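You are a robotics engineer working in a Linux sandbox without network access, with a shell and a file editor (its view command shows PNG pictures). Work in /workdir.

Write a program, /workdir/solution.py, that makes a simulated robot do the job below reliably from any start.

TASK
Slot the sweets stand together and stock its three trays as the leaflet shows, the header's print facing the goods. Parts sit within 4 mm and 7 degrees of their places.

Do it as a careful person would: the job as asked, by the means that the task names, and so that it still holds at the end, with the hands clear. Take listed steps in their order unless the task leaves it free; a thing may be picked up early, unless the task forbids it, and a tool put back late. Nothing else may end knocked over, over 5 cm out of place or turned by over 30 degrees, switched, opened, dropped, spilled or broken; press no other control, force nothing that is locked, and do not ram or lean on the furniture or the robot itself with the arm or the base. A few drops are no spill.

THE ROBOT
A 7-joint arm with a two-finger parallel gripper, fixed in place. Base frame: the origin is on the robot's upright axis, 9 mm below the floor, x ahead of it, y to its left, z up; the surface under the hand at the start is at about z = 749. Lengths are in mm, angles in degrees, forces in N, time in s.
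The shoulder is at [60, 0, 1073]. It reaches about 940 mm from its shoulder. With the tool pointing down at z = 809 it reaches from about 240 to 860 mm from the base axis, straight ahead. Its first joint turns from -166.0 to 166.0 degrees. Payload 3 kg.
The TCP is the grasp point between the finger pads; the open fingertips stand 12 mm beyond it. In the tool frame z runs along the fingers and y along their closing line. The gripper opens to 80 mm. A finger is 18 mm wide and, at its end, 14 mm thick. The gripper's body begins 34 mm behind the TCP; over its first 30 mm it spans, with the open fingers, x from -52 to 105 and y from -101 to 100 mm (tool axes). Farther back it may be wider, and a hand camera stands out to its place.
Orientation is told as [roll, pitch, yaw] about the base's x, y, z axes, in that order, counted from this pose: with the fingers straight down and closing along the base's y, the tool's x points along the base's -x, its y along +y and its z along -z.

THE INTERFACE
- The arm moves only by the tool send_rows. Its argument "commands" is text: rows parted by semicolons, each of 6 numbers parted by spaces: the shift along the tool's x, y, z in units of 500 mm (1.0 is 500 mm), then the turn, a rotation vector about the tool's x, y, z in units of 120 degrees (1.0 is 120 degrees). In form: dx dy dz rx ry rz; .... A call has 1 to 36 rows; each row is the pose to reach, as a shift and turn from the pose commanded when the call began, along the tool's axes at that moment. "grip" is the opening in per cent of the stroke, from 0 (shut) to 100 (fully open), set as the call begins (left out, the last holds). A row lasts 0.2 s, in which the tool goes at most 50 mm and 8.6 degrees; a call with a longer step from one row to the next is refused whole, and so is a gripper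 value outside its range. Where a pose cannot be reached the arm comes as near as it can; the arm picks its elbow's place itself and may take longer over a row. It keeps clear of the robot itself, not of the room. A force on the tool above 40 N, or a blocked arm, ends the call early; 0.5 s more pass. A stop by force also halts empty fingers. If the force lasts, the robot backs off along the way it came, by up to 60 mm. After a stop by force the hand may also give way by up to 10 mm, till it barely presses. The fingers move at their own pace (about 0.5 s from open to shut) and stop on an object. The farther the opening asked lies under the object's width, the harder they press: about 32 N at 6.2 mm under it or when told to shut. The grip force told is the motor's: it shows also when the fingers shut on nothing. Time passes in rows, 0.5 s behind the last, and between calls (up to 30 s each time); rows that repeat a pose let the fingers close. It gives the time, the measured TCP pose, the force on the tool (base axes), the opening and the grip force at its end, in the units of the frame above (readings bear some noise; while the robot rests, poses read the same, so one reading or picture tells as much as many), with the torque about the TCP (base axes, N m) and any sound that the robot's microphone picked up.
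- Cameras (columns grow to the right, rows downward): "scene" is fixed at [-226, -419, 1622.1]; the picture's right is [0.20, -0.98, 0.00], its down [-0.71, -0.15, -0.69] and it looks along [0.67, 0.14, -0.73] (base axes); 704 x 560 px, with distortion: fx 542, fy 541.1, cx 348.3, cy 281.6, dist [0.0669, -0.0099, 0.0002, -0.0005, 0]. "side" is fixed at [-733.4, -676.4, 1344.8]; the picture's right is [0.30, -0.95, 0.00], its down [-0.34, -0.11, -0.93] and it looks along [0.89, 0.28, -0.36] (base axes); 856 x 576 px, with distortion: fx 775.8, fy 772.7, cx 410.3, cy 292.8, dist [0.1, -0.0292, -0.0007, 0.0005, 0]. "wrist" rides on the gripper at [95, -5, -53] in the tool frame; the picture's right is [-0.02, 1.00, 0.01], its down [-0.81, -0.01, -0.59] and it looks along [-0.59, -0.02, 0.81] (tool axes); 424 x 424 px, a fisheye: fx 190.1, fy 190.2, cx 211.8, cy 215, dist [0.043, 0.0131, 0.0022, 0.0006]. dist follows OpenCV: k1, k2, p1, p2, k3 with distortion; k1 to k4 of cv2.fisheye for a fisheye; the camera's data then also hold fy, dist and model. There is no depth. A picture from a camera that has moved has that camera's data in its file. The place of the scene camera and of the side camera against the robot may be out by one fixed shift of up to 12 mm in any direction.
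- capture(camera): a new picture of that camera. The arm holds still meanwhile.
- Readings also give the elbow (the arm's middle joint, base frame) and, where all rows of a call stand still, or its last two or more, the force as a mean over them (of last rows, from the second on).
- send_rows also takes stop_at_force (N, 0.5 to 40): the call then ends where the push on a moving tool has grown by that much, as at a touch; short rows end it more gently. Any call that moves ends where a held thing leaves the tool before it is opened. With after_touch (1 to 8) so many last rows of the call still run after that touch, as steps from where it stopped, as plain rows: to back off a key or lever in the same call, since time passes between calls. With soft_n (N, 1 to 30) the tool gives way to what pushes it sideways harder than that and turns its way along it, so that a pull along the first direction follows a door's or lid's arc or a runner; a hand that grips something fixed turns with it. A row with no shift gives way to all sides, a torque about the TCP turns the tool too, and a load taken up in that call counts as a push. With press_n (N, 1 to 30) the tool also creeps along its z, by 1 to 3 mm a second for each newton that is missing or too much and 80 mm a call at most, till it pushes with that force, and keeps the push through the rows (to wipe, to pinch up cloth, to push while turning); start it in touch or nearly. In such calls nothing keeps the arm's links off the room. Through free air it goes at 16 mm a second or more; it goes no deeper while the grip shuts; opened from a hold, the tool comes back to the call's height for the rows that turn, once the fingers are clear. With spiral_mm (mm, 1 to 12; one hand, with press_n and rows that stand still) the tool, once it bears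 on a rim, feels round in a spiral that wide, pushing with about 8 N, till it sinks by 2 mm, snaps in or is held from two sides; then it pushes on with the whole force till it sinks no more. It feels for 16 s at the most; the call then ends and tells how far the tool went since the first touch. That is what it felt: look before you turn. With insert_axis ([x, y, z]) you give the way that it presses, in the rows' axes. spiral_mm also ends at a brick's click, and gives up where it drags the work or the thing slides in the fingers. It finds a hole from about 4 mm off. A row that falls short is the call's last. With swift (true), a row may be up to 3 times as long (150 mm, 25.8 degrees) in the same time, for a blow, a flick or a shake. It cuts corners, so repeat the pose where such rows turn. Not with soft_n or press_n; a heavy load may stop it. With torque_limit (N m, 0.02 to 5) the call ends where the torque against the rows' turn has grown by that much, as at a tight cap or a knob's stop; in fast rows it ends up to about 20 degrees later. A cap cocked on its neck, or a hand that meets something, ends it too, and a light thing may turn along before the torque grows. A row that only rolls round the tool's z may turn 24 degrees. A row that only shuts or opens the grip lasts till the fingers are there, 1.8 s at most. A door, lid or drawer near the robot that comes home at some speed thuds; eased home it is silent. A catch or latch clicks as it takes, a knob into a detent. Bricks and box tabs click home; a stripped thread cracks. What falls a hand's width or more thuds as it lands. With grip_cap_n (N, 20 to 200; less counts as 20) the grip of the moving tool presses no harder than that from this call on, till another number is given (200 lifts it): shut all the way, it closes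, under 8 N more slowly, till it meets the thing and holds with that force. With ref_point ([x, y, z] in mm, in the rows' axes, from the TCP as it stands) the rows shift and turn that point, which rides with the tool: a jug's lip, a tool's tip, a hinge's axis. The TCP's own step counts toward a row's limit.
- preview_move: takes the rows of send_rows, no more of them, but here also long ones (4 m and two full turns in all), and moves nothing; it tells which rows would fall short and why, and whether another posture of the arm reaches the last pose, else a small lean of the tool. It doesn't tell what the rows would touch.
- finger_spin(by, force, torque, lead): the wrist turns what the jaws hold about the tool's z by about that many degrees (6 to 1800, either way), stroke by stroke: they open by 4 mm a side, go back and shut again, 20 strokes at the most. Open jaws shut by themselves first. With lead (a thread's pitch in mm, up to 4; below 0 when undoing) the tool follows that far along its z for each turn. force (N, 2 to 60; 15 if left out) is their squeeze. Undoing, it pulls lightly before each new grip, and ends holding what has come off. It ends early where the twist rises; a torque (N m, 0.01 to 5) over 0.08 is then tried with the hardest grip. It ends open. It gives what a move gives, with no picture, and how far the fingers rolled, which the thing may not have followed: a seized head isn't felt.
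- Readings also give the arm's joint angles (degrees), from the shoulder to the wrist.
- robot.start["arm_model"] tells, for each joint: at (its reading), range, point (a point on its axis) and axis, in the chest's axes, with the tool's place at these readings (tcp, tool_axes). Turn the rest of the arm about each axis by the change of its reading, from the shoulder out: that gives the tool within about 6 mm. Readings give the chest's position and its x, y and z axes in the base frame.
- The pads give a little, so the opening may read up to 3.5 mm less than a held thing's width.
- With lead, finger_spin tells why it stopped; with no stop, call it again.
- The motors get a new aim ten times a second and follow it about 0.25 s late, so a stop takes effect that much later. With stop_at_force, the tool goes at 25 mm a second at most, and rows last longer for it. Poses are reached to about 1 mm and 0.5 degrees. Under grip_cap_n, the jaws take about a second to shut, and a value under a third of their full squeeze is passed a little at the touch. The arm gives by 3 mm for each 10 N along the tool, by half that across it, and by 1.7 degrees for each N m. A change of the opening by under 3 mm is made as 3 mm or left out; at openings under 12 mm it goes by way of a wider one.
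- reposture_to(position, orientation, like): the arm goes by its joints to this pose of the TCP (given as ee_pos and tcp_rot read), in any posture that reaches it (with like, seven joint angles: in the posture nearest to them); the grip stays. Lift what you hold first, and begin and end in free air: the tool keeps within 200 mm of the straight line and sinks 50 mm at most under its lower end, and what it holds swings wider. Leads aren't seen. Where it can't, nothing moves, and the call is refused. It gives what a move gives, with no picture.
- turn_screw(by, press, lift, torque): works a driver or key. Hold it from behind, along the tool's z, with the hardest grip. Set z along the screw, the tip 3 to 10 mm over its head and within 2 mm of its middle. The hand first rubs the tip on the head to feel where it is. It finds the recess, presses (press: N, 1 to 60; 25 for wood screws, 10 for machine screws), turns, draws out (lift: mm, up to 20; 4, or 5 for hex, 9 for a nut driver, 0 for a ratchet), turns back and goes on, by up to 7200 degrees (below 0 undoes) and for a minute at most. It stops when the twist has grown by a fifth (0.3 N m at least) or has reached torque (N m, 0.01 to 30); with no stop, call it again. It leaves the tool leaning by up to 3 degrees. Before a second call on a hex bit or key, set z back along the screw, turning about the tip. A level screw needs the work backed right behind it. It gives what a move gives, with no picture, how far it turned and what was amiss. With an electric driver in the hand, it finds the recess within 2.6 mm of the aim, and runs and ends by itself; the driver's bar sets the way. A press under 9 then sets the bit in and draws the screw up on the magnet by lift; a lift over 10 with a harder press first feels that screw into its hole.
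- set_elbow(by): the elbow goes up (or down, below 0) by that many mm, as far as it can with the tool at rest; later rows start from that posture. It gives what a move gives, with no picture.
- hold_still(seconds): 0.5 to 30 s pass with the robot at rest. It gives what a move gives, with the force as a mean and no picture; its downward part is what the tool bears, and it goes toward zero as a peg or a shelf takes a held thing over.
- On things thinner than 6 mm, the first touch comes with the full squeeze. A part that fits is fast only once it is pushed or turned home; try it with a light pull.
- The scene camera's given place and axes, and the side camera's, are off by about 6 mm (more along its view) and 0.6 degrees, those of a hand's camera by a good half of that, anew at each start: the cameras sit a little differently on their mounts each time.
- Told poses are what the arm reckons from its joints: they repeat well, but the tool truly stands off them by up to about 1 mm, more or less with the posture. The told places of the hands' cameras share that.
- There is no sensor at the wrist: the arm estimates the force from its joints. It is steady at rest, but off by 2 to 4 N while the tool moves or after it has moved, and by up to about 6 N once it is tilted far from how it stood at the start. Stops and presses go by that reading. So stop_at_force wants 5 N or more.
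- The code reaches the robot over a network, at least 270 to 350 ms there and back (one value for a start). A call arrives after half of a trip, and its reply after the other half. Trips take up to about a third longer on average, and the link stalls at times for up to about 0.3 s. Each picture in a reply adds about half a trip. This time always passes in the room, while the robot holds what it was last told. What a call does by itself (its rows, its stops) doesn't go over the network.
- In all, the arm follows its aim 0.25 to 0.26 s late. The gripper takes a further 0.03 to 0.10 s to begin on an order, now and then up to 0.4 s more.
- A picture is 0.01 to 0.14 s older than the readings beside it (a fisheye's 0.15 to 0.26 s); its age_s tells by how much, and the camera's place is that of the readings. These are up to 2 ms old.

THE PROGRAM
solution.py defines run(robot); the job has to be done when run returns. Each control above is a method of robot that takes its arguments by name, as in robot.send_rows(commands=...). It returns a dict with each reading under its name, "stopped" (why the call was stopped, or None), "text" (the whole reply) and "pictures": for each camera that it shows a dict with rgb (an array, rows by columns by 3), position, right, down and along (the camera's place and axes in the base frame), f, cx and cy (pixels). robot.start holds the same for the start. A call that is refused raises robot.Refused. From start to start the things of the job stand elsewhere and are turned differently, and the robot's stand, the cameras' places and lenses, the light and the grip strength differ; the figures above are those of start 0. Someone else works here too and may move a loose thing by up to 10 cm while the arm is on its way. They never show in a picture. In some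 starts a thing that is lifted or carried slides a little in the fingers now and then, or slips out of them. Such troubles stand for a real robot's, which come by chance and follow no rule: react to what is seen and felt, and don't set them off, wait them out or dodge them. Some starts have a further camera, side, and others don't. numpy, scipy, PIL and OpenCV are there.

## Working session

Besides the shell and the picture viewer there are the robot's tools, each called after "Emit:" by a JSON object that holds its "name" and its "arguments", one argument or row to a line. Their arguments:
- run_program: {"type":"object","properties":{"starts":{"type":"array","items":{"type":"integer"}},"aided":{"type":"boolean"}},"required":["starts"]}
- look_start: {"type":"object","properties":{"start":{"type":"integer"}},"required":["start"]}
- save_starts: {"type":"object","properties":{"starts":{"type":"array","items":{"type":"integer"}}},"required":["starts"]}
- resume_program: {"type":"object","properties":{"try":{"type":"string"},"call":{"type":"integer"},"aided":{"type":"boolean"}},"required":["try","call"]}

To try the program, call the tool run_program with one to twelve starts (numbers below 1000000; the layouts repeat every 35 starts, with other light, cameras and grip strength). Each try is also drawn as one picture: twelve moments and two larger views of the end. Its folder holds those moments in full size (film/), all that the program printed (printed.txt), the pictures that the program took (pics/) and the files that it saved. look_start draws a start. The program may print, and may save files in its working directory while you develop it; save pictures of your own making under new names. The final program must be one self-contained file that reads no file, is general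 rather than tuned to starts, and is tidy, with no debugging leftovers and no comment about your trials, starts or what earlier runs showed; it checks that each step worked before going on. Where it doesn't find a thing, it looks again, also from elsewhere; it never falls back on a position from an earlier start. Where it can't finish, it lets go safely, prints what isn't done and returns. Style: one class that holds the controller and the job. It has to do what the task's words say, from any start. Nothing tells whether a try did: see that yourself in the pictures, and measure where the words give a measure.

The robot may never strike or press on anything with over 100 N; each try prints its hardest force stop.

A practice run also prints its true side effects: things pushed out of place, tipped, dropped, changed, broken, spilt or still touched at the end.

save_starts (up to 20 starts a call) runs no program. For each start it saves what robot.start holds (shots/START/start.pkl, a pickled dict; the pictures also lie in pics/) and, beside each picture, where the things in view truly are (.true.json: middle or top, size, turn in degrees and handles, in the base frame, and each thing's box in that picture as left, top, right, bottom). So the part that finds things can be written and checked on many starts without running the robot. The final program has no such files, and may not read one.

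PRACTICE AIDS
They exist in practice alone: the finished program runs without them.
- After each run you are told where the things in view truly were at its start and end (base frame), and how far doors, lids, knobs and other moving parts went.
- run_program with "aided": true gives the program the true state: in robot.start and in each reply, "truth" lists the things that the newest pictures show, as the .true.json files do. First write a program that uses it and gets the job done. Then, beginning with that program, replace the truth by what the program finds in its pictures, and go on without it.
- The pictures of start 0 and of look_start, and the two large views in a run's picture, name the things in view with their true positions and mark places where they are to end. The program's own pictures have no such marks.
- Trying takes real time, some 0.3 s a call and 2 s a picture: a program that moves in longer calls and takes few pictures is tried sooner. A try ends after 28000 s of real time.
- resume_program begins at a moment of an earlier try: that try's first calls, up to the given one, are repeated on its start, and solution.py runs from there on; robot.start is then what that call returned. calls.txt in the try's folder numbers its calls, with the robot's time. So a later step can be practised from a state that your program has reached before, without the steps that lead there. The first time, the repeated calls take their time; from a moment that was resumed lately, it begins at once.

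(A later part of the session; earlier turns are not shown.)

```bash
cd /workdir && ls && wc -l src/*.py
```

```text
__pycache__
build.sh
common.py
dev.py
devrun.py
ed.py
fin.py
final.py
fit2.pkl
fit2b.pkl
gates.py
m.py
meas.py
off.py
pics
rep.sh
runs
shots
sim.py
sol.py
solution.py
src
start0
stub_full.py
stub_part.py
stub_res.py
stub_slip.py
t1.py
t2.py
t3.py
t4.py
t5.py
t6.py
t7.py
t8.py
t9.py
v
  259 src/a_head.py
  200 src/b_optics.py
  245 src/c_see.py
  204 src/d_move.py
  257 src/e_find.py
  473 src/f_handle.py
 1638 total
```

```bash
cd /workdir && cat src/a_head.py src/b_optics.py
```

```text
"""Slots the sweets stand together and stocks it as its leaflet shows.

Every part has an edge model. The models are found in the hand camera's pictures and fitted to
them, which also gives the table's height, the kit's size and the error of the camera's mount.
Lengths are in mm and angles in degrees; a pose is a 4 x 4 matrix in the robot's base frame.
"""
import contextlib
import functools
import itertools
from collections import Counter

import cv2
import numpy as np
from numpy.linalg import inv, norm
from scipy.optimize import linear_sum_assignment
from scipy.spatial import Delaunay, cKDTree
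from scipy.spatial.transform import Rotation

X, Y, Z = np.eye(3)


class Record:
    """Named values."""

    def __init__(self, **values):
        self.__dict__.update(values)


# ------------------------------------------------------------------------------------ geometry

def shift(x=0.0, y=0.0, z=0.0):
    pose = np.eye(4)
    pose[:3, 3] = x, y, z
    return pose


def turn(vector):
    """The pose that turns about a rotation vector."""
    pose = np.eye(4)
    pose[:3, :3] = cv2.Rodrigues(np.radians(np.asarray(vector, float)))[0]
    return pose


def about(pose, change):
    """A change that is given in a pose's frame, told in the base frame."""
    return pose @ change @ inv(pose)


def motion(six):
    """The pose of a shift and a rotation vector."""
    return shift(*six[:3]) @ turn(six[3:])


def amount(pose):
    """The shift and the rotation vector of a pose."""
    return np.r_[pose[:3, 3], Rotation.from_matrix(pose[:3, :3]).as_rotvec(degrees=True)]


def carried(pose, points):
    return np.asarray(points, float) @ pose[:3, :3].T + pose[:3, 3]


def heading(vector):
    return np.degrees(np.arctan2(vector[1], vector[0]))


def wrapped(angle, period=360):
    return (angle + period / 2) % period - period / 2


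def tilt(up):
    """The rotation vector of the least turn that takes the upright to a direction."""
    axis = np.array([-up[1], up[0], 0])
    return axis * np.degrees(np.arctan2(norm(axis), up[2])) / (norm(axis) + 1e-12)


def upright(pose):
    return pose[2, 2] > 0.9


def levelled(pose):
    """The pose itself if it is upright, else a level one in its place with x the way it has fallen."""
    return pose if upright(pose) else shift(*pose[:3, 3]) @ turn(heading(pose[:3, 2]) * Z)


def arch(heights):
    """Heights that rise a step early, sink a step late and do not dip in between."""
    padded = np.pad(heights, 1, "edge")
    heights = np.maximum.reduce([padded[:-2], heights, padded[2:]])
    return np.minimum(np.maximum.accumulate(heights), np.maximum.accumulate(heights[::-1])[::-1])


def block(x, y, depth, width, low, high):
    """The lowest and the highest corner of an upright block round (x, y)."""
    return [[x - depth / 2, y - width / 2, low], [x + depth / 2, y + width / 2, high]]


def box_corners(boxes):
    return boxes[:, list(itertools.product((0, 1), repeat=3)), [0, 1, 2]]


def depth_in(boxes, points):
    """How deep each point lies in the nearest of the boxes; below 0 outside them."""
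    over = np.maximum(boxes[:, 0] - points[:, None], points[:, None] - boxes[:, 1])
    return -(norm(np.maximum(over, 0), axis=2) + np.minimum(over.max(2), 0)).min(1)


def blocked(boxes, points, eye):
    """Which points the boxes hide from the eye."""
    rays = eye - points
    slope = 1 / np.where(abs(rays) < 1e-9, 1e-9, rays)
    hidden = np.zeros(len(points), bool)
    for low, high in boxes:
        a, b = (low + 0.05 - points) * slope, (high - 0.05 - points) * slope
        hidden |= np.minimum(a, b).max(1).clip(0) < np.maximum(a, b).min(1).clip(None, 1)
    return hidden


def skin(boxes, step):
    """Points all over the faces of the boxes."""
    points = []
    for low, high in boxes:
        lines = [np.linspace(a, b, int((b - a) / step) + 2) for a, b in zip(low, high)]
        grid = np.stack(np.meshgrid(*lines), -1).reshape(-1, 3)
        points.append(grid[((grid == low) | (grid == high)).any(1)])
    return np.vstack(points)


def patch(x, y, depth, width, height):
    """Points all over a level rectangle."""
    return np.unique(skin(np.array([block(x, y, depth, width, height, height)]), 5), axis=0)


def shape(solids, cuts=(), rings=(), least=1):
    """The model of a body of blocks: points along its edges (at least so many on each), their
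    directions, and its bulk."""
    blocks = np.array(list(solids) + list(cuts), float)
    lines = [np.unique(blocks[:, :, k].round(3)) for k in range(3)]
    middles = np.stack(np.meshgrid(*[(g[1:] + g[:-1]) / 2 for g in lines], indexing="ij"), -1)
    filled = np.zeros(middles.shape[:3], bool)
    for number, (low, high) in enumerate(blocks):
        filled[((middles > low) & (middles < high)).all(-1)] = number < len(solids)

    points, ways = [], []
    for k, (a, b) in enumerate([(1, 2), (0, 2), (0, 1)]):
        cells = np.moveaxis(np.pad(filled, 1).astype(int), k, 2)
        runs = np.diff((np.diff(np.diff(cells, axis=0), axis=1) != 0).astype(int), axis=2)
        for (i, j, first), (_, _, last) in zip(np.argwhere(runs > 0), np.argwhere(runs < 0)):
            low, high = lines[k][first] + 1.5, lines[k][last] - 1.5
            count = max(least, int((high - low) / 2))
            edge = np.zeros((count, 3))
            edge[:, a], edge[:, b] = lines[a][i], lines[b][j]
            edge[:, k] = low + (np.arange(count) + 0.5) / count * (high - low)
            points.append(edge)
            ways.append(np.tile(np.eye(3)[k], (count, 1)))
    angles = np.linspace(0, 2 * np.pi, 48, endpoint=False)[:, None]
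    for *centre, radius in rings:
        points.append(centre + radius * (np.cos(angles) * X + np.sin(angles) * Y))
        ways.append(np.cos(angles) * Y - np.sin(angles) * X)

    boxes, left = [], filled.copy()
    while left.any():
        low = np.argwhere(left)[0]
        high = low + 1
        for step in np.eye(3, dtype=int):
            while ((high + step <= filled.shape).all()
                   and filled[tuple(map(slice, low, high + step))].all()):
                high += step
        left[tuple(map(slice, low, high))] = False
        boxes.append([[g[i] for g, i in zip(lines, corner)] for corner in (low, high)])
    return Record(points=np.vstack(points), ways=np.vstack(ways), boxes=np.array(boxes),
                  size=np.array([g[-1] - g[0] for g in lines]), round=False)


def tube_shape(diameter, height):
    solids = [block(0, 0, diameter * np.cos(a), diameter * np.sin(a), 0, height)
              for a in np.radians([15, 30, 45, 60, 75])]
    model = shape(solids, rings=[(0, 0, z, diameter / 2) for z in (0, height)])
    return Record(points=model.points[-96:], ways=model.ways[-96:], boxes=np.array(solids),
                  size=np.array([diameter, diameter, height], float), round=True)


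def tray_shape(pockets=(), rings=()):
    slots = [block(0, y, 25.4, 7.4, 0, 5) for y in SIDES]
    return shape([block(0, 0, 48, 231, 0, 21), block(0, 0, 48, 270, 0, 5)],
                 slots + list(pockets), rings)


@functools.lru_cache
def falls(model):
    """The ways in which goods can lie on the table: their pose there and the block that they look like."""
    depth, width, height = model.size
    return [(shift(-height / 2, 0, thick / 2) @ turn(90 * Y) @ turn(yaw * Z), shape([block(0, 0, height, wide, 0, thick)]))
            for yaw, wide, thick in [(0, width, depth), (90, depth, width)][:1 if model.round else 2]]


def new_part(name, pose, seat=None):
    """A thing in the room. seat is its pose on the base, once it has been put there."""
    return Record(name=name, shape=SHAPES[name], pose=pose, seat=seat)


# ------------------------------------------------------------------------------------- the kit
# Sizes are those of the kit's drawing; the real kit is this times a factor that is measured.
# A part's origin is the middle of its underside; on the stand, x runs to the back, y to the left.

SIDES = (122, -122)
SLOT_FLOOR = 4
POST = 77
POCKET_FLOOR = 5
RACK_FLOOR = 5
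RACK_PITCH = 35
FIVE, FOUR = (90, 45, 0, -45, -90), (84, 28, -28, -84)

BASE = shape([block(0, 0, 200, 280, 0, 18)],
             [block(0, y, 181.2, 6.6, SLOT_FLOOR, 18) for y in SIDES])
BOARD = shape([block(0, 0, 180, 6, 0, 26), block(25, 0, 130, 6, 0, 56),
               block(51, 0, 78, 6, 0, 86), block(POST, 0, 26, 6, 0, 180),
               block(-66, 0, 24, 6, 0, 40), block(-14, 0, 24, 6, 0, 70),
               block(38, 0, 24, 6, 0, 100)], [block(POST, 0, 4.8, 6, 155, 180)], least=8)
HEADER = shape([block(0, 0, 4, 270, 0, 100)], [block(0, y, 4, 7, 0, 25) for y in SIDES], least=16)
RACK = shape([block(0, 0, 100, 200, 0, 23.3)], [block(x, 0, 7, 182, RACK_FLOOR, 23.3) for x in (0, -RACK_PITCH)])
SMALL_PACK = shape([block(0, 0, 21.1, 39.1, 0, 60.2)])
LARGE_PACK = shape([block(0, 0, 31, 50, 0, 75.3)])
TUBE = tube_shape(34.2, 76)

SHEET_HEIGHT, SHEET_WIDTH, SHEET_SLOPE = 320, 452, 60
PANEL, PANEL_SCALE = np.array([50, -139, 0]), 0.365
LEAFLET = shape([block(SHEET_HEIGHT / 2, 0, SHEET_HEIGHT, SHEET_WIDTH, -0.2, 0),
                 block(*PANEL[:2], *PANEL_SCALE * BASE.size[:2], 0, 0.1)])
LEAFLET.boxes = np.array([block(x, 0, 8, SHEET_WIDTH, -0.2, 0) for x in range(4, SHEET_HEIGHT, 8)])

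TIERS = [
    Record(tray="white tray", x=-66, z=26, pockets=FIVE, between=47.7, goods=SMALL_PACK,
           shape=tray_shape([block(0, y, 24.3, 42.3, POCKET_FLOOR, 21) for y in FIVE]),
           stock=["mint pack"] * 2 + ["lemon pack"] + ["cherry pack"] * 2),
    Record(tray="black tray", x=-14, z=56, pockets=FIVE, between=59, goods=TUBE,
           shape=tray_shape(rings=[(0, y, 21, 18) for y in FIVE]),
           stock=["hazelnut tube"] * 2 + ["peanut tube"] * 2 + ["raisin tube"]),
    Record(tray="brown tray", x=38, z=86, pockets=FOUR, between=58.8, goods=LARGE_PACK,
           shape=tray_shape([block(0, y, 34.3, 53.2, POCKET_FLOOR, 21) for y in FOUR]),
           stock=["rose pack"] * 2 + ["pistachio pack"] * 2)]

GOODS = [name for tier in TIERS for name in tier.stock]
LOOSE = [tier.tray for tier in TIERS] + GOODS
SHAPES = {"base": BASE, "side board": BOARD, "header": HEADER, "rack": RACK, "leaflet": LEAFLET,
          **{tier.tray: tier.shape for tier in TIERS},
          **{name: tier.goods for tier in TIERS for name in tier.stock}}
BEARERS = {BOARD: BASE, HEADER: BOARD, **{tier.shape: BOARD for tier in TIERS},
           **{tier.goods: tier.shape for tier in TIERS}}

COLOURS = {"mint pack": (85, 176, 168), "lemon pack": (230, 220, 60), "cherry pack": (200, 52, 64),
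           "hazelnut tube": (215, 112, 52), "peanut tube": (52, 78, 145),
           "raisin tube": (102, 67, 120), "rose pack": (225, 189, 194),
           "pistachio pack": (192, 204, 155), "white tray": (210, 205, 195),
           "black tray": (62, 61, 63), "brown tray": (112, 80, 60), "base": (205, 165, 108),
           "wood": (130, 95, 55), "paper": (185, 178, 170), "print": (100, 36, 46),
           "table": (65, 90, 110)}
# The share of its height at which the print on goods is least like their own colour.
MARKS = {name: 0.66 if name in ("cherry pack", "rose pack", "pistachio pack") else 0.2 for name in GOODS}


# ------------------------------------------------------------------------------------ the robot

FINGERS_DOWN = np.diag([-1.0, 1, -1, 1])
TIP = 12
STROKE = 80
CAMERA = np.array([90, 0, -52])
SIGHT = np.array([-0.3, 0, 0.954])
ROW_UNITS = np.array([500] * 3 + [120] * 3)
TURN_STEP = 0.5

UPPER_ARM, FOREARM, WRIST_OFFSET, HAND_LENGTH = 326.6, 392.8, 88, 207
FOREARM_KINK, FOREARM_BULGE = 12, 55
SPAN = (232, 710)
LEAST_BEND = -25
MID_TWIST, EASY_TWIST, TWIST = 45, 150, 184
LINK = np.array([80 * p / norm(p) for p in skin(np.array([block(0, 0, 2, 2, -1, 1)]), 0.25) if p[2] <= 0])

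RIG = (4, 4, 5, 0.4, 0.4, 0.4, 0.04, 15)
ON_TABLE = (3, 3, 0, 0, 0, 2)
NEAR, WIDE = (5, 3, 2, 2), (10, 8, 6, 4, 3, 2, 2)
HOVER = 45
GOODS_HEIGHT = 70
ROOM = 1300
TRAVEL_MARGIN = 18
HOPELESS = 1000


def told_pose(reading):
    pose = shift(*reading["ee_pos"])
    pose[:3, :3] = Rotation.from_euler("xyz", reading["tcp_rot"], degrees=True).as_matrix()
    return pose @ FINGERS_DOWN


def camera_pose(lens):
    pose = shift(*lens["position"])
    pose[:3, :3] = Rotation.from_matrix(np.column_stack([lens["right"], lens["down"], lens["along"]])).as_matrix()
    return pose


def hand_boxes(opening):
    """The bulk of the hand in the tool's frame; the fingers come first."""
    fingers = [block(0, side * (opening / 2 + middle), width, thick, low, high)
               for side in (1, -1)
               for middle, width, thick, low, high in [(7, 18, 14, -8, TIP), (11, 20, 18, -20, -8),
                                                       (15, 21, 24, -34, -20)]]
    return np.array(fingers + [
        block(0, 0, 40, 204, -50, -34), block(0, 0, 54, 204, -105, -50),
        block(0, 0, 100, 190, -230, -105), block(-38, 0, 36, 42, -86, -45),
        block(90, 0, 40, 42, -88, -47), block(50, 0, 50, 20, -100, -68)])


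@functools.lru_cache
def hand_skin(opening):
    """Points on the hand and on the camera's line of sight to what it holds."""
    boxes = hand_boxes(opening)
    return np.vstack([skin(boxes[:6], 4), skin(np.delete(boxes[6:], 2, 0), 6), skin(boxes[8:9], 15),
                      np.linspace(CAMERA, [20, 0, -10], 20)])


def hold(place, yaw, lean, width, cost, sink=0.0, forward=0.0):
    """A way to hold a part: where on it, the hand's turn and lean there, and what is between the fingers."""
    return Record(place=place, width=width, cost=cost,
                  pose=turn(yaw * Z) @ shift(forward, 0, -sink) @ turn(lean * Y) @ FINGERS_DOWN)


def usable(model, holds):
    """Those of the holds in which the part is clear of the hand's body and well clear of its camera."""
    def gaps(way):
        points = carried(inv(shift(*way.place) @ way.pose), skin(model.boxes, 8))
        return -depth_in(hand_boxes(0)[6:], points).max(), norm(points - CAMERA, axis=1).min()

    return [way for way in holds if np.greater(gaps(way), (4, 22)).all()]


def reach_of_tips(lean):
    """How far under the TCP the fingertips of a leaning hand come."""
    return TIP * np.cos(np.radians(lean)) + 9 * abs(np.sin(np.radians(lean)))


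def goods_holds(model):
    """Holds by the top; the bite is how far down the fingers come."""
    return [hold(model.size * Z, yaw, lean, model.size[1 - yaw // 90], 150 / bite - 5 + abs(lean) / 10,
                 bite - reach_of_tips(lean), lean / 7 * (abs(lean) > 40))
            for bite in (28, 20, 16, 12, 9.5) for lean in (0, -8, 8, -16, 16, -25, 25, -35, 35, -46)
            for yaw in ((0,) if model.round else (0, 90)) if bite > 6 + abs(lean) / 5]


def lying_holds(model):
    """Holds from above for goods that have fallen over."""
    holds = []
    for (pose, body), yaw, lean in itertools.product(falls(model), range(0, 360, 90), (0, -16, 16, -32, 32)):
        way = hold(model.size * Z / 2, yaw, lean, body.size[0 if yaw % 180 else 1], 15 + yaw % 180 / 15 + abs(lean) / 10,
                   min(24 - body.size[2] / 2, body.size[2] / 2 - 4) - reach_of_tips(lean))
        way.pose = turn(-amount(pose)[3:]) @ way.pose
        holds.append(way)
    return holds


def tray_holds(tier):
    """Holds across a tray, and with the fingers in two of its pockets."""
    return [hold((0, y, 0), 90, lean, 48, abs(y) / 10 + abs(lean) / 10, -15 - abs(lean) / 10)
            for y in (0, 25, -25, 50, -50) for lean in range(-30, 31, 10)] + [
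            hold((0, y, 21), 0, lean, tier.between, 6 + abs(y) / 10 + abs(lean) / 5)
            for y in tier.pockets[1:-1] for lean in (0, -8, 8)]


def board_holds():
    """Holds by the faces of the highest tab and of the post, and across the post."""
    return [hold((x, 0, z), 0, lean, 6, (z - 84) * 0.7 - lean / 10)
            for x, lean in [(20, -20), (23, -26), (27, -26), (30, -32), (32, -39), (32, -46)]
            for z in (84, 88, 92, 94)] + [
            hold((POST, 0, 172), yaw, lean, 6, 8 + yaw / 20 + abs(lean) / 10)
            for yaw in (0, 180) for lean in (-40, -20, 0, 20)] + [
            hold((POST, 0, 170), yaw, lean, 26, 12 + abs(lean) / 10)
            for yaw in (90, -90) for lean in range(-45, 46, 15)]


def header_holds():
    """Holds by the top edge; the best ones show the camera the far end."""
    return [hold((0, y * side, 91), 90 * side, lean, 4, (y / 30) ** 2 - y / 20 + abs(lean) / 6)
            for side in (1, -1) for y in range(-90, 91, 30) for lean in (-30, -20, -12, 0, 10, 20, 26)]


def gate(point, rim, depth, slack, nudges, sway=()):
    """A point of a part that has to get by depth past a rim, which lies so high over the point's
    place. It may be off by slack along x and y. The way in is searched with one nudge aside for
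    each try, and with the shifts of sway on the way down."""
    return Record(point=np.array(point), rim=rim, depth=depth, slack=np.array(slack), nudges=nudges, sway=sway)


SPIRAL = np.array([np.sqrt(k) * np.array([np.cos(2.4 * k), np.sin(2.4 * k)]) for k in (0, *range(20))])
CROSS = np.array([(0, 0)] + [way for k in range(1, 6) for way in [(0, k), (0, -k), (k, 0), (-k, 0)]])
SWAY = [(x, y, z) for z in (-2, -3.3, -4.6) for x, y in [(0, 0), (2, 0), (-2, 0), (0, 0), (0, 2), (0, -2), (0, 0)]]

# twins are the turns after which a part is as good as before. A long part is tipped, so that it
# passes its gates one at a time. drop is how far it may slide into its seat by itself where there
# is no room for the fingers, play how loosely it sits there, and doubt how much better a picture
# has to fit before the part counts as having slid in the fingers.
HANDLING = {
    BOARD: Record(
        twins=[0], tip=0 * X, drop=0, squeeze=200, doubt=0.05, play=(0.5, 0.2, 0.05, 1.2, 0.02, 0.1),
        rest=(1, 0.5, 0, 1.5, 0, 0.5), gates=[gate((0, 0, 0), 14, 7.5, (1.2, 0.4), SPIRAL * (0.4, 0.7))], askew=4 * Y,
        holds=usable(BOARD, board_holds())),
    HEADER: Record(
        twins=[0], tip=-2 * X, drop=0, squeeze=200, doubt=0.05, play=(0.5, 4, 0.05, 0.02, 0.5, 0.2),
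        gates=[gate((0, y, 0), 50, 5.5, (1, 0.4), SPIRAL * (0, 1)) for y in SIDES] + [
               gate((0, y, 25), 25, 5.5, (0.3, 0.6), CROSS * (0.7, 1.2), SWAY) for y in SIDES], askew=6 * X, rest=(0.5, 2, 0, 0, 3, 0.5),
        holds=usable(HEADER, header_holds())),
    **{tier.shape: Record(
        twins=[0, 180], tip=-2 * X, drop=0, squeeze=200, doubt=0.05, play=(0.5, 1.5, 0.05, 0.02, 0.1, 0.2),
        gates=[gate((0, y, 0), 14, 5.5, (0.6, 0.5), SPIRAL * (0.5, 0.8)) for y in SIDES], askew=3.3 * X,
        rest=(1, 1, 0, 0, 0, 1), holds=usable(tier.shape, tray_holds(tier))) for tier in TIERS},
    **{tier.goods: Record(
        twins=range(0, 360, 10 if tier.goods.round else 180), tip=0 * X, drop=11.5, squeeze=20, doubt=0.12,
        play=(0.5, 0.5, 0.05, 0.2, 0.2, 0.5), gates=[gate((0, 0, 0), 16, 4.5, (0.5, 0.5), SPIRAL * 0.8)], askew=4 * Y,
        rest=(1, 1, 0, 0, 0, 1), holds=goods_holds(tier.goods) + lying_holds(tier.goods)) for tier in TIERS}}
PRESSES = [hold((-68, 0, 40), yaw, lean, 0, abs(lean) / 3 + abs(wrapped(yaw, 180)) / 60, -reach_of_tips(lean))
           for yaw in range(0, 360, 30) for lean in (0, 12, -12, 24, -24)]


def project(lens, points):
    """Pixels of points that are given in the camera's frame."""
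    x, y, z = np.moveaxis(points, -1, 0)
    k = lens.get("dist", np.zeros(5))
    if lens.get("model") == "fisheye":
        r = np.hypot(x, y) + 1e-9
        angle = np.arctan2(r, z)
        gain = angle * np.polyval([k[3], k[2], k[1], k[0], 1], angle ** 2) / r
        u, v = x * gain, y * gain
    else:
        a, b = x / z.clip(1), y / z.clip(1)
        r2 = (a * a + b * b).clip(0, 2)
        gain = np.polyval([k[4], k[1], k[0], 1], r2)
        u = a * gain + 2 * k[2] * a * b + k[3] * (r2 + 2 * a * a)
        v = b * gain + 2 * k[3] * a * b + k[2] * (r2 + 2 * b * b)
    return np.stack([lens["f"] * u + lens["cx"], lens.get("fy", lens["f"]) * v + lens["cy"]], -1)


def sample(image, pixels, how=cv2.INTER_LINEAR):
    return cv2.remap(image, pixels.astype(np.float32), None, how)


def tint(rgb):
    """Colours as two figures for hue and saturation and a lesser one for brightness."""
    r, g, b = np.moveaxis(np.asarray(rgb, np.float32), -1, 0)
    value = np.maximum(np.maximum(r, g), b) + 6
    return np.stack([(r - (g + b) / 2) / value, 0.87 * (g - b) / value, 0.35 * np.log(value)], -1)


def likeness(tints, colour):
    return np.exp(-0.5 * ((tints - tint(colour)) ** 2).sum(-1) / 0.2 ** 2)


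def top_face(model):
    """Points on the faces of a model that lie at its very top."""
    points = skin(model.boxes, 2.5)
    points = points[points[:, 2] > model.size[2] - 0.1]
    return points[(abs(points[:, :2]) < model.size[:2] / 2 - 1).all(1)]
```

```bash
cd /workdir && cat src/c_see.py src/d_move.py
```

```text
class Setback(Exception):
    """A step that did not work out."""


class SweetsStand:
    """The controller and the job."""

    def __init__(self, robot):
        self.robot = robot
        self.reading = robot.start
        self.tool = told_pose(robot.start)
        self.mount = inv(self.tool) @ camera_pose(robot.start["pictures"]["wrist"])
        self.shoulder = np.add(robot.start["chest position"], robot.start["arm_model"]["point"][1])
        self.table = 742.0
        self.scale = 0.96
        self.mount_error = {name: np.eye(4) for name in robot.start["pictures"]}
        scene = robot.start["pictures"]["scene"]
        eye, along = np.array(scene["position"]), np.array(scene["along"])
        self.middle = eye + along * (self.table - eye[2]) / along[2]
        self.parts = []
        self.base = self.rack = self.leaflet = self.stock = self.area = self.rack_place = None
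        self.steps, self.moved_aside, self.thwarted = [], [], []
        self.held = self.grip = self.task = None

    # ---------------------------------------------------------------------------------- seeing

    def note_tool(self, pose):
        if self.held:
            self.held.pose = pose @ inv(self.tool) @ self.held.pose
        self.tool = pose

    def sized(self, pose):
        """The map from the drawing's sizes in a part's frame to the base frame."""
        return pose @ np.diag([self.scale] * 3 + [1])

    def offset(self, x=0.0, y=0.0, z=0.0):
        """A shift by lengths of the drawing."""
        return shift(*self.scale * np.array([x, y, z]))

    def scaled(self, pose):
        """A pose whose shift is given in lengths of the drawing."""
        return shift(*(self.scale - 1) * pose[:3, 3]) @ pose

    def look(self, camera="wrist"):
        """A new picture, with its camera's pose and the pixels that show the room."""
        lens = self.robot.capture(camera=camera)["pictures"][camera]
        rgb = np.asarray(lens["rgb"], np.float32)
        told = camera_pose(lens)
        if camera == "wrist":
            self.note_tool(told @ inv(self.mount))
        rows, columns = np.indices(rgb.shape[:2])
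        ring = np.hypot(columns - lens["cx"], rows - lens["cy"]).astype(int)
        light = np.bincount(ring.ravel(), rgb.mean(2).ravel()) / np.bincount(ring.ravel()).clip(1)
        clear = np.pad((ring < np.flatnonzero(light > 15).max() - 4)[3:-3, 3:-3], 3)
        return Record(camera=camera, lens=lens, told=told, rgb=cv2.GaussianBlur(rgb, (0, 0), 0.6),
                      clear=clear.astype(np.uint8), tool=self.tool, opening=self.reading["width"])

    def eye(self, view):
        return view.told @ self.mount_error[view.camera]

    def pixels(self, view, points):
        return project(view.lens, carried(inv(self.eye(view)), points))

    def in_sight(self, view, points, parts):
        """Which of the points the picture shows, past the hand and the given parts."""
        eye = self.eye(view)[:3, 3]
        pixels = self.pixels(view, points).round().astype(int)
        columns, rows = pixels.clip(0, np.array(view.clear.shape[::-1]) - 1).T
        seen = view.clear[rows, columns] > 0
        bodies = [(view.tool, hand_boxes(view.opening)[:10] + [[-2], [2]])]
        for pose, boxes in bodies + [(self.sized(part.pose), part.shape.boxes) for part in parts]:
            back = inv(pose)
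            local, origin = carried(back, points[seen]), carried(back, eye)
            hidden = blocked([(boxes[:, 0].min(0), boxes[:, 1].max(0))], local, origin)
            hidden[hidden] = blocked(boxes, local[hidden], origin)
            seen[seen] = ~hidden
        return seen

    def edges(self, view, part, others):
        """The points on a part's edges that a picture shows, and the edges' directions."""
        points, ways, size = part.shape.points, part.shape.ways, part.shape.size
        pose = self.sized(part.pose)
        if part.shape.round:
            eye = carried(inv(pose), self.eye(view)[:3, 3])
            spread = np.degrees(np.arccos(min(1, size[0] / 2 / norm(eye[:2]))))
            line = np.linspace([size[0] / 2, 0, 2], [size[0] / 2, 0, size[2] - 2], 36)
            sides = [carried(turn(Z * (heading(eye) + a)), line) for a in (spread, -spread)]
            points, ways = np.vstack([points] + sides), np.vstack([ways, np.tile(Z, (72, 1))])
        points = carried(pose, points)
        seen = self.in_sight(view, points, others)
        return points[seen], ways[seen] @ part.pose[:3, :3].T

    def match(self, view, points, ways, reach):
        """For points on edges: how far off the picture's nearest edge is, in pixels, how much
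        that counts, and how the pixel moves across the edge when the point moves."""
        pixels = self.pixels(view, points)
        slopes = np.stack([self.pixels(view, points + 0.01 * e) - pixels for e in np.eye(3)], -1) * 100
        along = np.einsum("nij,nj->ni", slopes, ways)
        length = norm(along, axis=1) + 1e-9
        along /= length[:, None]
        across = along[:, ::-1] * [1, -1]
        steps = np.arange(-reach - 1, reach + 1.1, 0.5)
        line = pixels[:, None] + steps[:, None] * across[:, None]
        profile = sum(sample(view.rgb, line + k * along[:, None], cv2.INTER_CUBIC) for k in (-1, 0, 1)) / 3
        contrast = norm(profile[:, 2:] - profile[:, :-2], axis=2)
        contrast *= np.sqrt(100 / (profile.mean((1, 2)) + 15))[:, None]
        before, at, after, steps = contrast[:, :-2], contrast[:, 1:-1], contrast[:, 2:], steps[2:-2]
        merit = (at >= before) * (at > after) * np.sqrt((at - 2).clip(0)) * np.exp(-(steps / reach) ** 2)
        best = np.arange(len(points)), merit.argmax(1)
        before, at, after = before[best], at[best], after[best]
        miss = steps[best[1]] + (0.25 * (after - before) / (2 * at - before - after).clip(1e-6)).clip(-1, 1)
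        share = length.clip(0, 1)
        a, b = cKDTree(pixels).query_pairs(3, output_type="ndarray").T
        gap = abs(((pixels[a] - pixels[b]) * across[a]).sum(1))
        crowded = (gap > 0.4) & (gap < 2.5) & (abs((across[a] * across[b]).sum(1)) > 0.7)
        share[np.r_[a[crowded], b[crowded]]] *= 0.15
        return Record(miss=miss, share=share, sure=((at - 3) / 5).clip(0, 1) * (merit[best] > 0),
                      slope=np.einsum("ni,nij->nj", across, slopes))

    def fit(self, groups, views, spread, reaches=(8, 5, 3, 2, 2), pivot=None, rig=(0,) * 8):
        """Moves each rigid group of parts till its edges lie on those of the pictures.

        spread tells how far a group may be off along and about the axes of the pivot, which is its
        first part unless given. rig tells the same of the camera's mount, then of the kit's size
        and of the table's height. Gives for each group the share of its edges that was found."""
        moved = [part for group in groups for part in group]
        scene = moved + [part for part in self.parts if part not in moved]
        spreads = np.r_[rig, np.tile(spread, len(groups))]
        gone = np.zeros(len(spreads))
        for reach in reaches:
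            pivots = [levelled(group[0].pose) if pivot is None else pivot for group in groups]
            rows, matches, owners = [], [], []
            for view, (number, group) in itertools.product(views, enumerate(groups)):
                points, ways = map(np.vstack, zip(*[self.edges(view, p, scene) for p in group]))
                if len(points) < 6:
                    continue
                found = self.match(view, points, ways, reach)
                row = np.zeros((len(points), len(spreads)))
                for first, sign, frame in ((0, -1, self.eye(view)), (8 + 6 * number, 1, pivots[number])):
                    lever = np.radians(np.cross(points - frame[:3, 3], found.slope))
                    row[:, first:first + 6] = sign * np.hstack([found.slope @ frame[:3, :3], lever @ frame[:3, :3]])
                row[:, 6] = (found.slope * (points - pivots[number][:3, 3])).sum(1)
                row[:, 7] = found.slope[:, 2]
                rows.append(row * spreads)
                matches.append([found.miss, found.share, found.sure])
                owners.append(np.full(len(points), number))
            if not rows:
                return np.zeros(len(groups))
            rows, (miss, share, sure) = np.vstack(rows), np.hstack(matches)
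            left = miss
            for width in (0.6, 0.4, 0.25, 0.2):
                weighted = rows.T * share * sure / (1 + (left / (width * reach)) ** 2)
                step = np.linalg.solve(weighted @ rows + np.eye(len(gone)), weighted @ miss - gone)
                left = miss - rows @ step
            gone += step
            step *= spreads
            self.mount_error[views[0].camera] = self.mount_error[views[0].camera] @ motion(step[:6])
            self.scale *= 1 + step[6]
            self.table += step[7]
            for group, frame, six in zip(groups, pivots, step[8:].reshape(-1, 6)):
                change = shift(z=step[7]) @ about(frame, motion(six))
                for part in group:
                    part.pose = change @ shift(*step[6] * (part.pose - frame)[:3, 3]) @ part.pose
        owners = np.concatenate(owners)
        hits = np.bincount(owners, share * sure * (abs(left) < 1), len(groups))
        return hits / (np.bincount(owners, share, len(groups)) + 3)

    def plan_view(self, views, grid, height):
        """The pictures laid on a level plane: their tints, their weights and the edges' directions."""
        points = grid + Z * (self.table + height * self.scale)
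        coarse = points[::3, ::3]
        screens = [part for part in self.parts if part.shape in (LEAFLET, HEADER)]
        tints, weights, edges = [], [], 0
        for view in views:
            rgb = sample(view.rgb, self.pixels(view, points))
            seen = self.in_sight(view, coarse.reshape(-1, 3), screens).reshape(coarse.shape[:2])
            rays = self.eye(view)[:3, 3] - coarse
            weight = cv2.erode(seen.astype(np.uint8), None) * (
                view.lens["f"] ** 2 * rays[..., 2] / norm(rays, axis=2) ** 3).clip(0, 1) ** 1.5
            weight = cv2.resize(weight.astype(np.float32), rgb.shape[1::-1])
            slope = cv2.Sobel(rgb, -1, 1, 0) + 1j * cv2.Sobel(rgb, -1, 0, 1)
            edges = edges + weight * (slope ** 2).sum(2) / ((abs(slope) ** 2).sum(2) + 35 * (rgb.mean(2) + 15))
            tints.append(tint(rgb))
            weights.append(weight)
        total = sum(weights) + 1e-4
        return Record(tints=np.array(tints), weights=np.array(weights) / total, edges=edges / total)

    def search(self, views, centre, radius, wanted, cell=3.0, count=4):
        """The likeliest poses on the table for each wanted thing, the best first, with a score.

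        A wanted thing has edge points with their directions, level patches of known colour and the
        headings to be tried."""
        line = np.arange(-radius, radius, cell)
        grid = np.stack(np.meshgrid(centre[0] + line, centre[1] + line, [0]), -1)[:, :, 0]
        plans = {}

        def plan(height):
            if height not in plans:
                plans[height] = self.plan_view(views, grid, height)
            return plans[height]

        def gather(image, points, weights, yaw):
            cells = carried(turn(Z * yaw), points)[:, :2] * self.scale / cell
            half = int(abs(cells).max()) + 2
            kernel = np.zeros((2 * half + 1,) * 2, np.float32)
            for corner in itertools.product((0, 1), repeat=2):
                near = np.floor(cells).astype(int) + corner
                np.add.at(kernel, tuple(near.T[::-1] + half), weights * (1 - abs(cells - near)).prod(1))
            return cv2.filter2D(image, -1, kernel, borderType=cv2.BORDER_CONSTANT)

        results = []
        for thing in wanted:
            heights = thing.points[:, 2].round()
            alike = [(plan(h).weights * likeness(plan(h).tints, colour)).sum(0)
                     for points, colour in thing.patches for h in [points[0, 2].round()]]
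            best, best_yaw = np.zeros((2,) + grid.shape[:2], np.float32)
            for yaw in thing.yaws:
                ways = ((thing.ways @ [1, 1j, 0]) * np.exp(1j * np.radians(yaw + 90))) ** 2 / len(heights)
                score = sum(gather(half(plan(h).edges).astype(np.float32), thing.points[heights == h],
                                   half(ways[heights == h]), yaw)
                            for h in np.unique(heights) for half in (np.real, np.imag))
                for image, (points, _) in zip(alike, thing.patches):
                    score *= gather(image, points, 1 / len(points), yaw)
                best_yaw[score > best] = yaw
                best = np.maximum(best, score)
            for part in self.parts:
                best[norm(grid[..., :2] - part.pose[:2, 3], axis=2) < 20 * (part.name in GOODS)] = 0
            found = []
            for _ in range(count):
                row, column = np.unravel_index(best.argmax(), best.shape)
                pose = shift(*grid[row, column] + Z * self.table) @ turn(Z * best_yaw[row, column])
                found.append((float(best[row, column]), pose))
                cv2.circle(best, (int(column), int(row)), int(22 / cell), 0, -1)
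            results.append(found)
        return results

    @staticmethod
    def outline(model, colour, level=0):
        """What to search for to find a thing by its top, when it stands so high over the table."""
        top = (model.points[:, 2] > model.size[2] - 0.1) & (abs(model.ways[:, 2]) < 0.1)
        step = 180 if model.round else np.clip(600 / model.size[:2].max(), 2.5, 12)
        return Record(points=model.points[top] + level * Z, ways=model.ways[top],
                      patches=[(top_face(model) + level * Z, colour)], yaws=np.arange(0, 180, step))

    # ---------------------------------------------------------------------------------- moving

    def stance(self, pose):
        """A tool pose as the arm sees it: radius, bearing, height, two leans and the twist."""
        way = pose[:3, 3] - self.shoulder
        local = turn(-heading(way) * Z) @ pose @ FINGERS_DOWN
        lean = tilt(local[:3, 2])
        twist = wrapped(heading((turn(-lean) @ local)[:3, 0]) - MID_TWIST) + MID_TWIST
        return np.array([norm(way[:2]), heading(way), way[2], lean[0], lean[1], twist])

    def present_stance(self):
        """The tool's stance, with the twist counted the way round that the wrist has gone."""
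        stance = self.stance(self.tool)
        stance[5] -= 360 * round((stance[5] + self.reading["joint angles"][6]) / 360)
        return stance

    def posed(self, stance):
        radius, bearing, height, sideways, inward, twist = stance
        return (shift(*self.shoulder) @ turn(bearing * Z) @ shift(radius, 0, height)
                @ turn([sideways, inward, 0]) @ turn(twist * Z) @ FINGERS_DOWN)

    def arm(self, pose):
        """Where the top of the hand, the wrist and the elbow are at a tool pose."""
        top = carried(pose, -HAND_LENGTH * Z)
        across = np.cross(pose[:3, 2], np.cross(pose[:3, 2], top - self.shoulder))
        wrist = top + WRIST_OFFSET * across / norm(across)
        way = wrist - self.shoulder
        span = norm(way)
        bend = np.arccos(np.clip((UPPER_ARM ** 2 + span ** 2 - FOREARM ** 2) / (2 * UPPER_ARM * span), -1, 1))
        up = Z - way * way[2] / span ** 2
        return top, wrist, self.shoulder + UPPER_ARM * (np.cos(bend) * way / span + np.sin(bend) * up / norm(up))

    def strain(self, pose):
        """A cost that grows as a tool pose nears the arm's limits, and is endless beyond them."""
        _, wrist, elbow = self.arm(pose)
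        _, bearing, _, sideways, inward, twist = self.stance(pose)
        span = norm(wrist - self.shoulder)
        ahead, _, up = carried(turn(-bearing * Z), wrist - elbow)
        bend = np.degrees(np.arctan2(ahead, -up)) - FOREARM_KINK + inward
        swing = np.degrees(np.arctan2(abs(sideways), max(abs(bend), 12)))
        wound = swing + abs(twist - MID_TWIST)
        slack = min(SPAN[1] - span, span - SPAN[0], bend - LEAST_BEND - 0.6 * abs(sideways),
                    TWIST - max(0, span - 600) / 6 - wound)
        if slack <= 0:
            return np.inf
        return 25 / (slack + 5) + swing / 15 + abs(twist) / 200 + max(0, wound - EASY_TWIST) / 4 + 6 * (bend < 5)

    def within_reach(self, stance):
        """The stance, moved in or out as far as it takes for the arm to span it."""
        stance = np.array(stance, float)
        for _ in range(3):
            span = norm(self.arm(self.posed(stance))[1] - self.shoulder)
            stance[0] += np.clip(span, *SPAN) - span
        return stance

    def relief(self, margin, without=None, floor=0):
        """A map of how high things stand over the table, each of them widened by a margin."""
        columns = []
        for part in self.parts:
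            if part is not without:
                corners = carried(self.sized(part.pose), box_corners(part.shape.boxes))
                columns += [corners.reshape(-1, 3)] if part.shape.round else list(corners)
        heights = np.zeros((2 * ROOM, 2 * ROOM), np.float32)
        for corners in sorted(columns, key=lambda corners: corners[:, 2].max()):
            outline = cv2.convexHull(((corners[:, :2] + ROOM) * 16).astype(np.int32))
            height = corners[:, 2].max() - self.table
            cv2.fillConvexPoly(heights, outline, height, shift=4)
            cv2.polylines(heights, [outline], True, height, 2 * margin - 1, shift=4)
        return Record(heights=heights, margin=margin, floor=floor)

    def overlap(self, relief, points):
        """How far the points have to rise to be clear of everything by the map's margin."""
        columns, rows = (points[:, :2] + ROOM + 0.5).astype(int).clip(0, 2 * ROOM - 1).T
        return (relief.heights[rows, columns].clip(relief.floor) - points[:, 2]).max() + self.table + relief.margin

    def bulk(self, pose, opening):
        """Points on the hand and the forearm at a tool pose."""
        top, wrist, elbow = self.arm(pose)
        forearm, left = np.linspace(wrist, elbow, 9)[:5], np.cross(Z, wrist - self.shoulder)
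        links = np.vstack([top, forearm, forearm + FOREARM_BULGE * left / norm(left)])
        return np.vstack([carried(pose, hand_skin(round(opening))), (links[:, None] + LINK).reshape(-1, 3)])

    def stepped(self, goal, point=(0, 0, 0), weights=np.eye(2), give=0.3):
        """The motors go by whole millimetres along the base's axes and by TURN_STEP about them.
        Gives the pose on that grid which takes a point of the tool nearest to where the goal has it."""
        angles = amount(goal @ inv(self.tool))[3:]
        options = []
        for turns in itertools.product((-1, 0, 1), repeat=3):
            turned = ((angles / TURN_STEP).round() + turns) * TURN_STEP
            pose = about(shift(*self.tool[:3, 3]), turn(turned)) @ self.tool
            way = carried(goal, point) - carried(pose, point)
            for steps in way.round() + list(itertools.product((-1, 0, 1), (-1, 0, 1), [0])):
                options.append((norm(np.r_[weights @ (steps - way)[:2], (turned - angles) / give]), shift(*steps) @ pose))
        return min(options, key=lambda option: option[0])[1]

    def note(self, reading):
        """Takes in what the robot tells after a move."""
        self.reading = reading
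        self.note_tool(told_pose(reading))
        if self.held and (reading["width"] < 1.5 or "left the tool" in reading["text"]):
            part, self.held = self.held, None
            part.pose = self.task.start
            if part.name in LOOSE:
                self.parts.remove(part)
            raise Setback(f"the {part.name} slipped out")

    def send(self, poses, **options):
        """Takes the tool through the poses. Tells whether it got to the end."""
        for first in range(0, len(poses), 30):
            rows = [amount(inv(self.tool) @ pose) / ROW_UNITS for pose in poses[first:first + 30]]
            self.note(self.robot.send_rows(
                commands="; ".join(" ".join(f"{v:.6f}" for v in row) for row in rows), **options))
            if self.reading["stopped"] or "out of reach" in self.reading["text"]:
                return False
        return True

    def slide(self, *goals, step=20, **options):
        """Takes the tool to the goals in straight lines."""
        poses = [self.tool]
        for goal in goals:
            start = poses[-1]
            way = amount(inv(start) @ goal)
            count = int(max(norm(way[:3]) / step, norm(way[3:]) / min(step, 7.5))) + 1
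            poses += [start @ motion(way * (k + 1) / count) for k in range(count)]
        return self.send(poses[1:] + poses[-1:], **options)

    def set_fingers(self, opening, **options):
        self.send([self.tool] * 5, grip=min(100.0, 100 * opening / STROKE), **options)

    def route(self, goal):
        """Poses straight up and over everything in the way, and those straight down to a goal.
        Goods may have been moved, so the route is above their height everywhere."""
        relief = self.relief(TRAVEL_MARGIN, self.held, GOODS_HEIGHT)
        load = np.zeros((0, 3))
        if self.held:
            load = carried(inv(self.tool) @ self.sized(self.held.pose), skin(self.held.shape.boxes, 8))
        start, end = self.present_stance(), self.stance(goal)
        way = end - start
        length = norm([way[0], np.radians(way[1]) * max(start[0], end[0]), way[2]])
        path = np.linspace(start, end, int(max(length / 30, (abs(way[1] + way[5]) + norm(way[3:5])) / 6)) + 2)
        for stance in path:
            for _ in range(2):
                stance[:] = self.within_reach(stance)
                pose = self.posed(stance)
                points = np.vstack([self.bulk(pose, self.reading["width"]), carried(pose, load)])
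                stance[2] += max(0, self.overlap(relief, points))
        path[:, 2] = arch(path[:, 2])
        rise, fall = [np.linspace(low, [*low[:2], high[2], *low[3:]], int(abs(high[2] - low[2]) / 40) + 2)
                      for low, high in ((start, path[0]), (end, path[-1]))]
        over, down = [[self.posed(self.within_reach(stance)) for stance in stances]
                      for stances in ([*rise[1:-1], *path], fall[-2:0:-1])]
        return over, down + [goal]

    def travel(self, goal):
        """Takes the tool to a goal. The elbow drifts aside as the arm works, so it is set right at times."""
        if not self.held and abs(self.reading["joint angles"][2]) > 60:
            self.unwind()
        for _ in range(3):
            over, down = self.route(goal)
            if self.slide(*over, step=45):
                if norm(self.reading["elbow"] - self.arm(self.tool)[2]) > 90:
                    self.note(self.robot.set_elbow(by=150))
                if self.slide(*down, step=45):
                    return
            if self.reading["stopped"]:
                break
            self.unwind()
        raise Setback("the arm did not get where it should")

    def rest_pose(self, twist=0.0):
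        return self.posed([500, self.stance(self.tool)[1], self.table + 480 - self.shoulder[2], 0, 0, twist])

    def unwind(self):
        """Gives the arm its plain posture back, high above the table. If the wrist is at its limits,
        the arm is raised from the shoulder."""
        stance = self.present_stance()
        over, down = self.route(self.rest_pose(stance[5] / 2))
        self.slide(*over, *down)
        if self.tool[2, 3] < self.table + 360:
            if self.reading["stopped"]:
                raise Setback("the arm is stuck")
            raised = about(shift(*self.shoulder) @ turn(stance[1] * Z), turn(-25 * Y)) @ self.tool
            self.reposture(raised, self.reading["joint angles"])
        self.reposture(self.rest_pose(), [stance[1], 0, 0, 105, 0, 75, 0])

    def reposture(self, pose, joints):
        angles = Rotation.from_matrix((pose @ FINGERS_DOWN)[:3, :3]).as_euler("xyz", degrees=True)
        self.note(self.robot.reposture_to(position=pose[:3, 3].tolist(), orientation=angles.tolist(),
                                          like=[float(angle) for angle in joints]))

    def vantage(self, target, distance, twist=0.0, sideways=0.0, inward=0.0):
        """A free tool pose from which the hand's camera looks at a point."""
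        pose = self.posed([0, heading(target - self.shoulder), 0, sideways, inward, twist])
        pose = shift(*target - carried(pose, CAMERA + distance * SIGHT)) @ pose
        relief = self.relief(2 * TRAVEL_MARGIN, self.held, GOODS_HEIGHT)
        for _ in range(2):
            pose = self.posed(self.within_reach(self.stance(pose)))
            pose = shift(z=max(0, self.overlap(relief, self.bulk(pose, STROKE)))) @ pose
        return pose

    def look_from(self, pose):
        self.travel(pose)
        return self.look()
```

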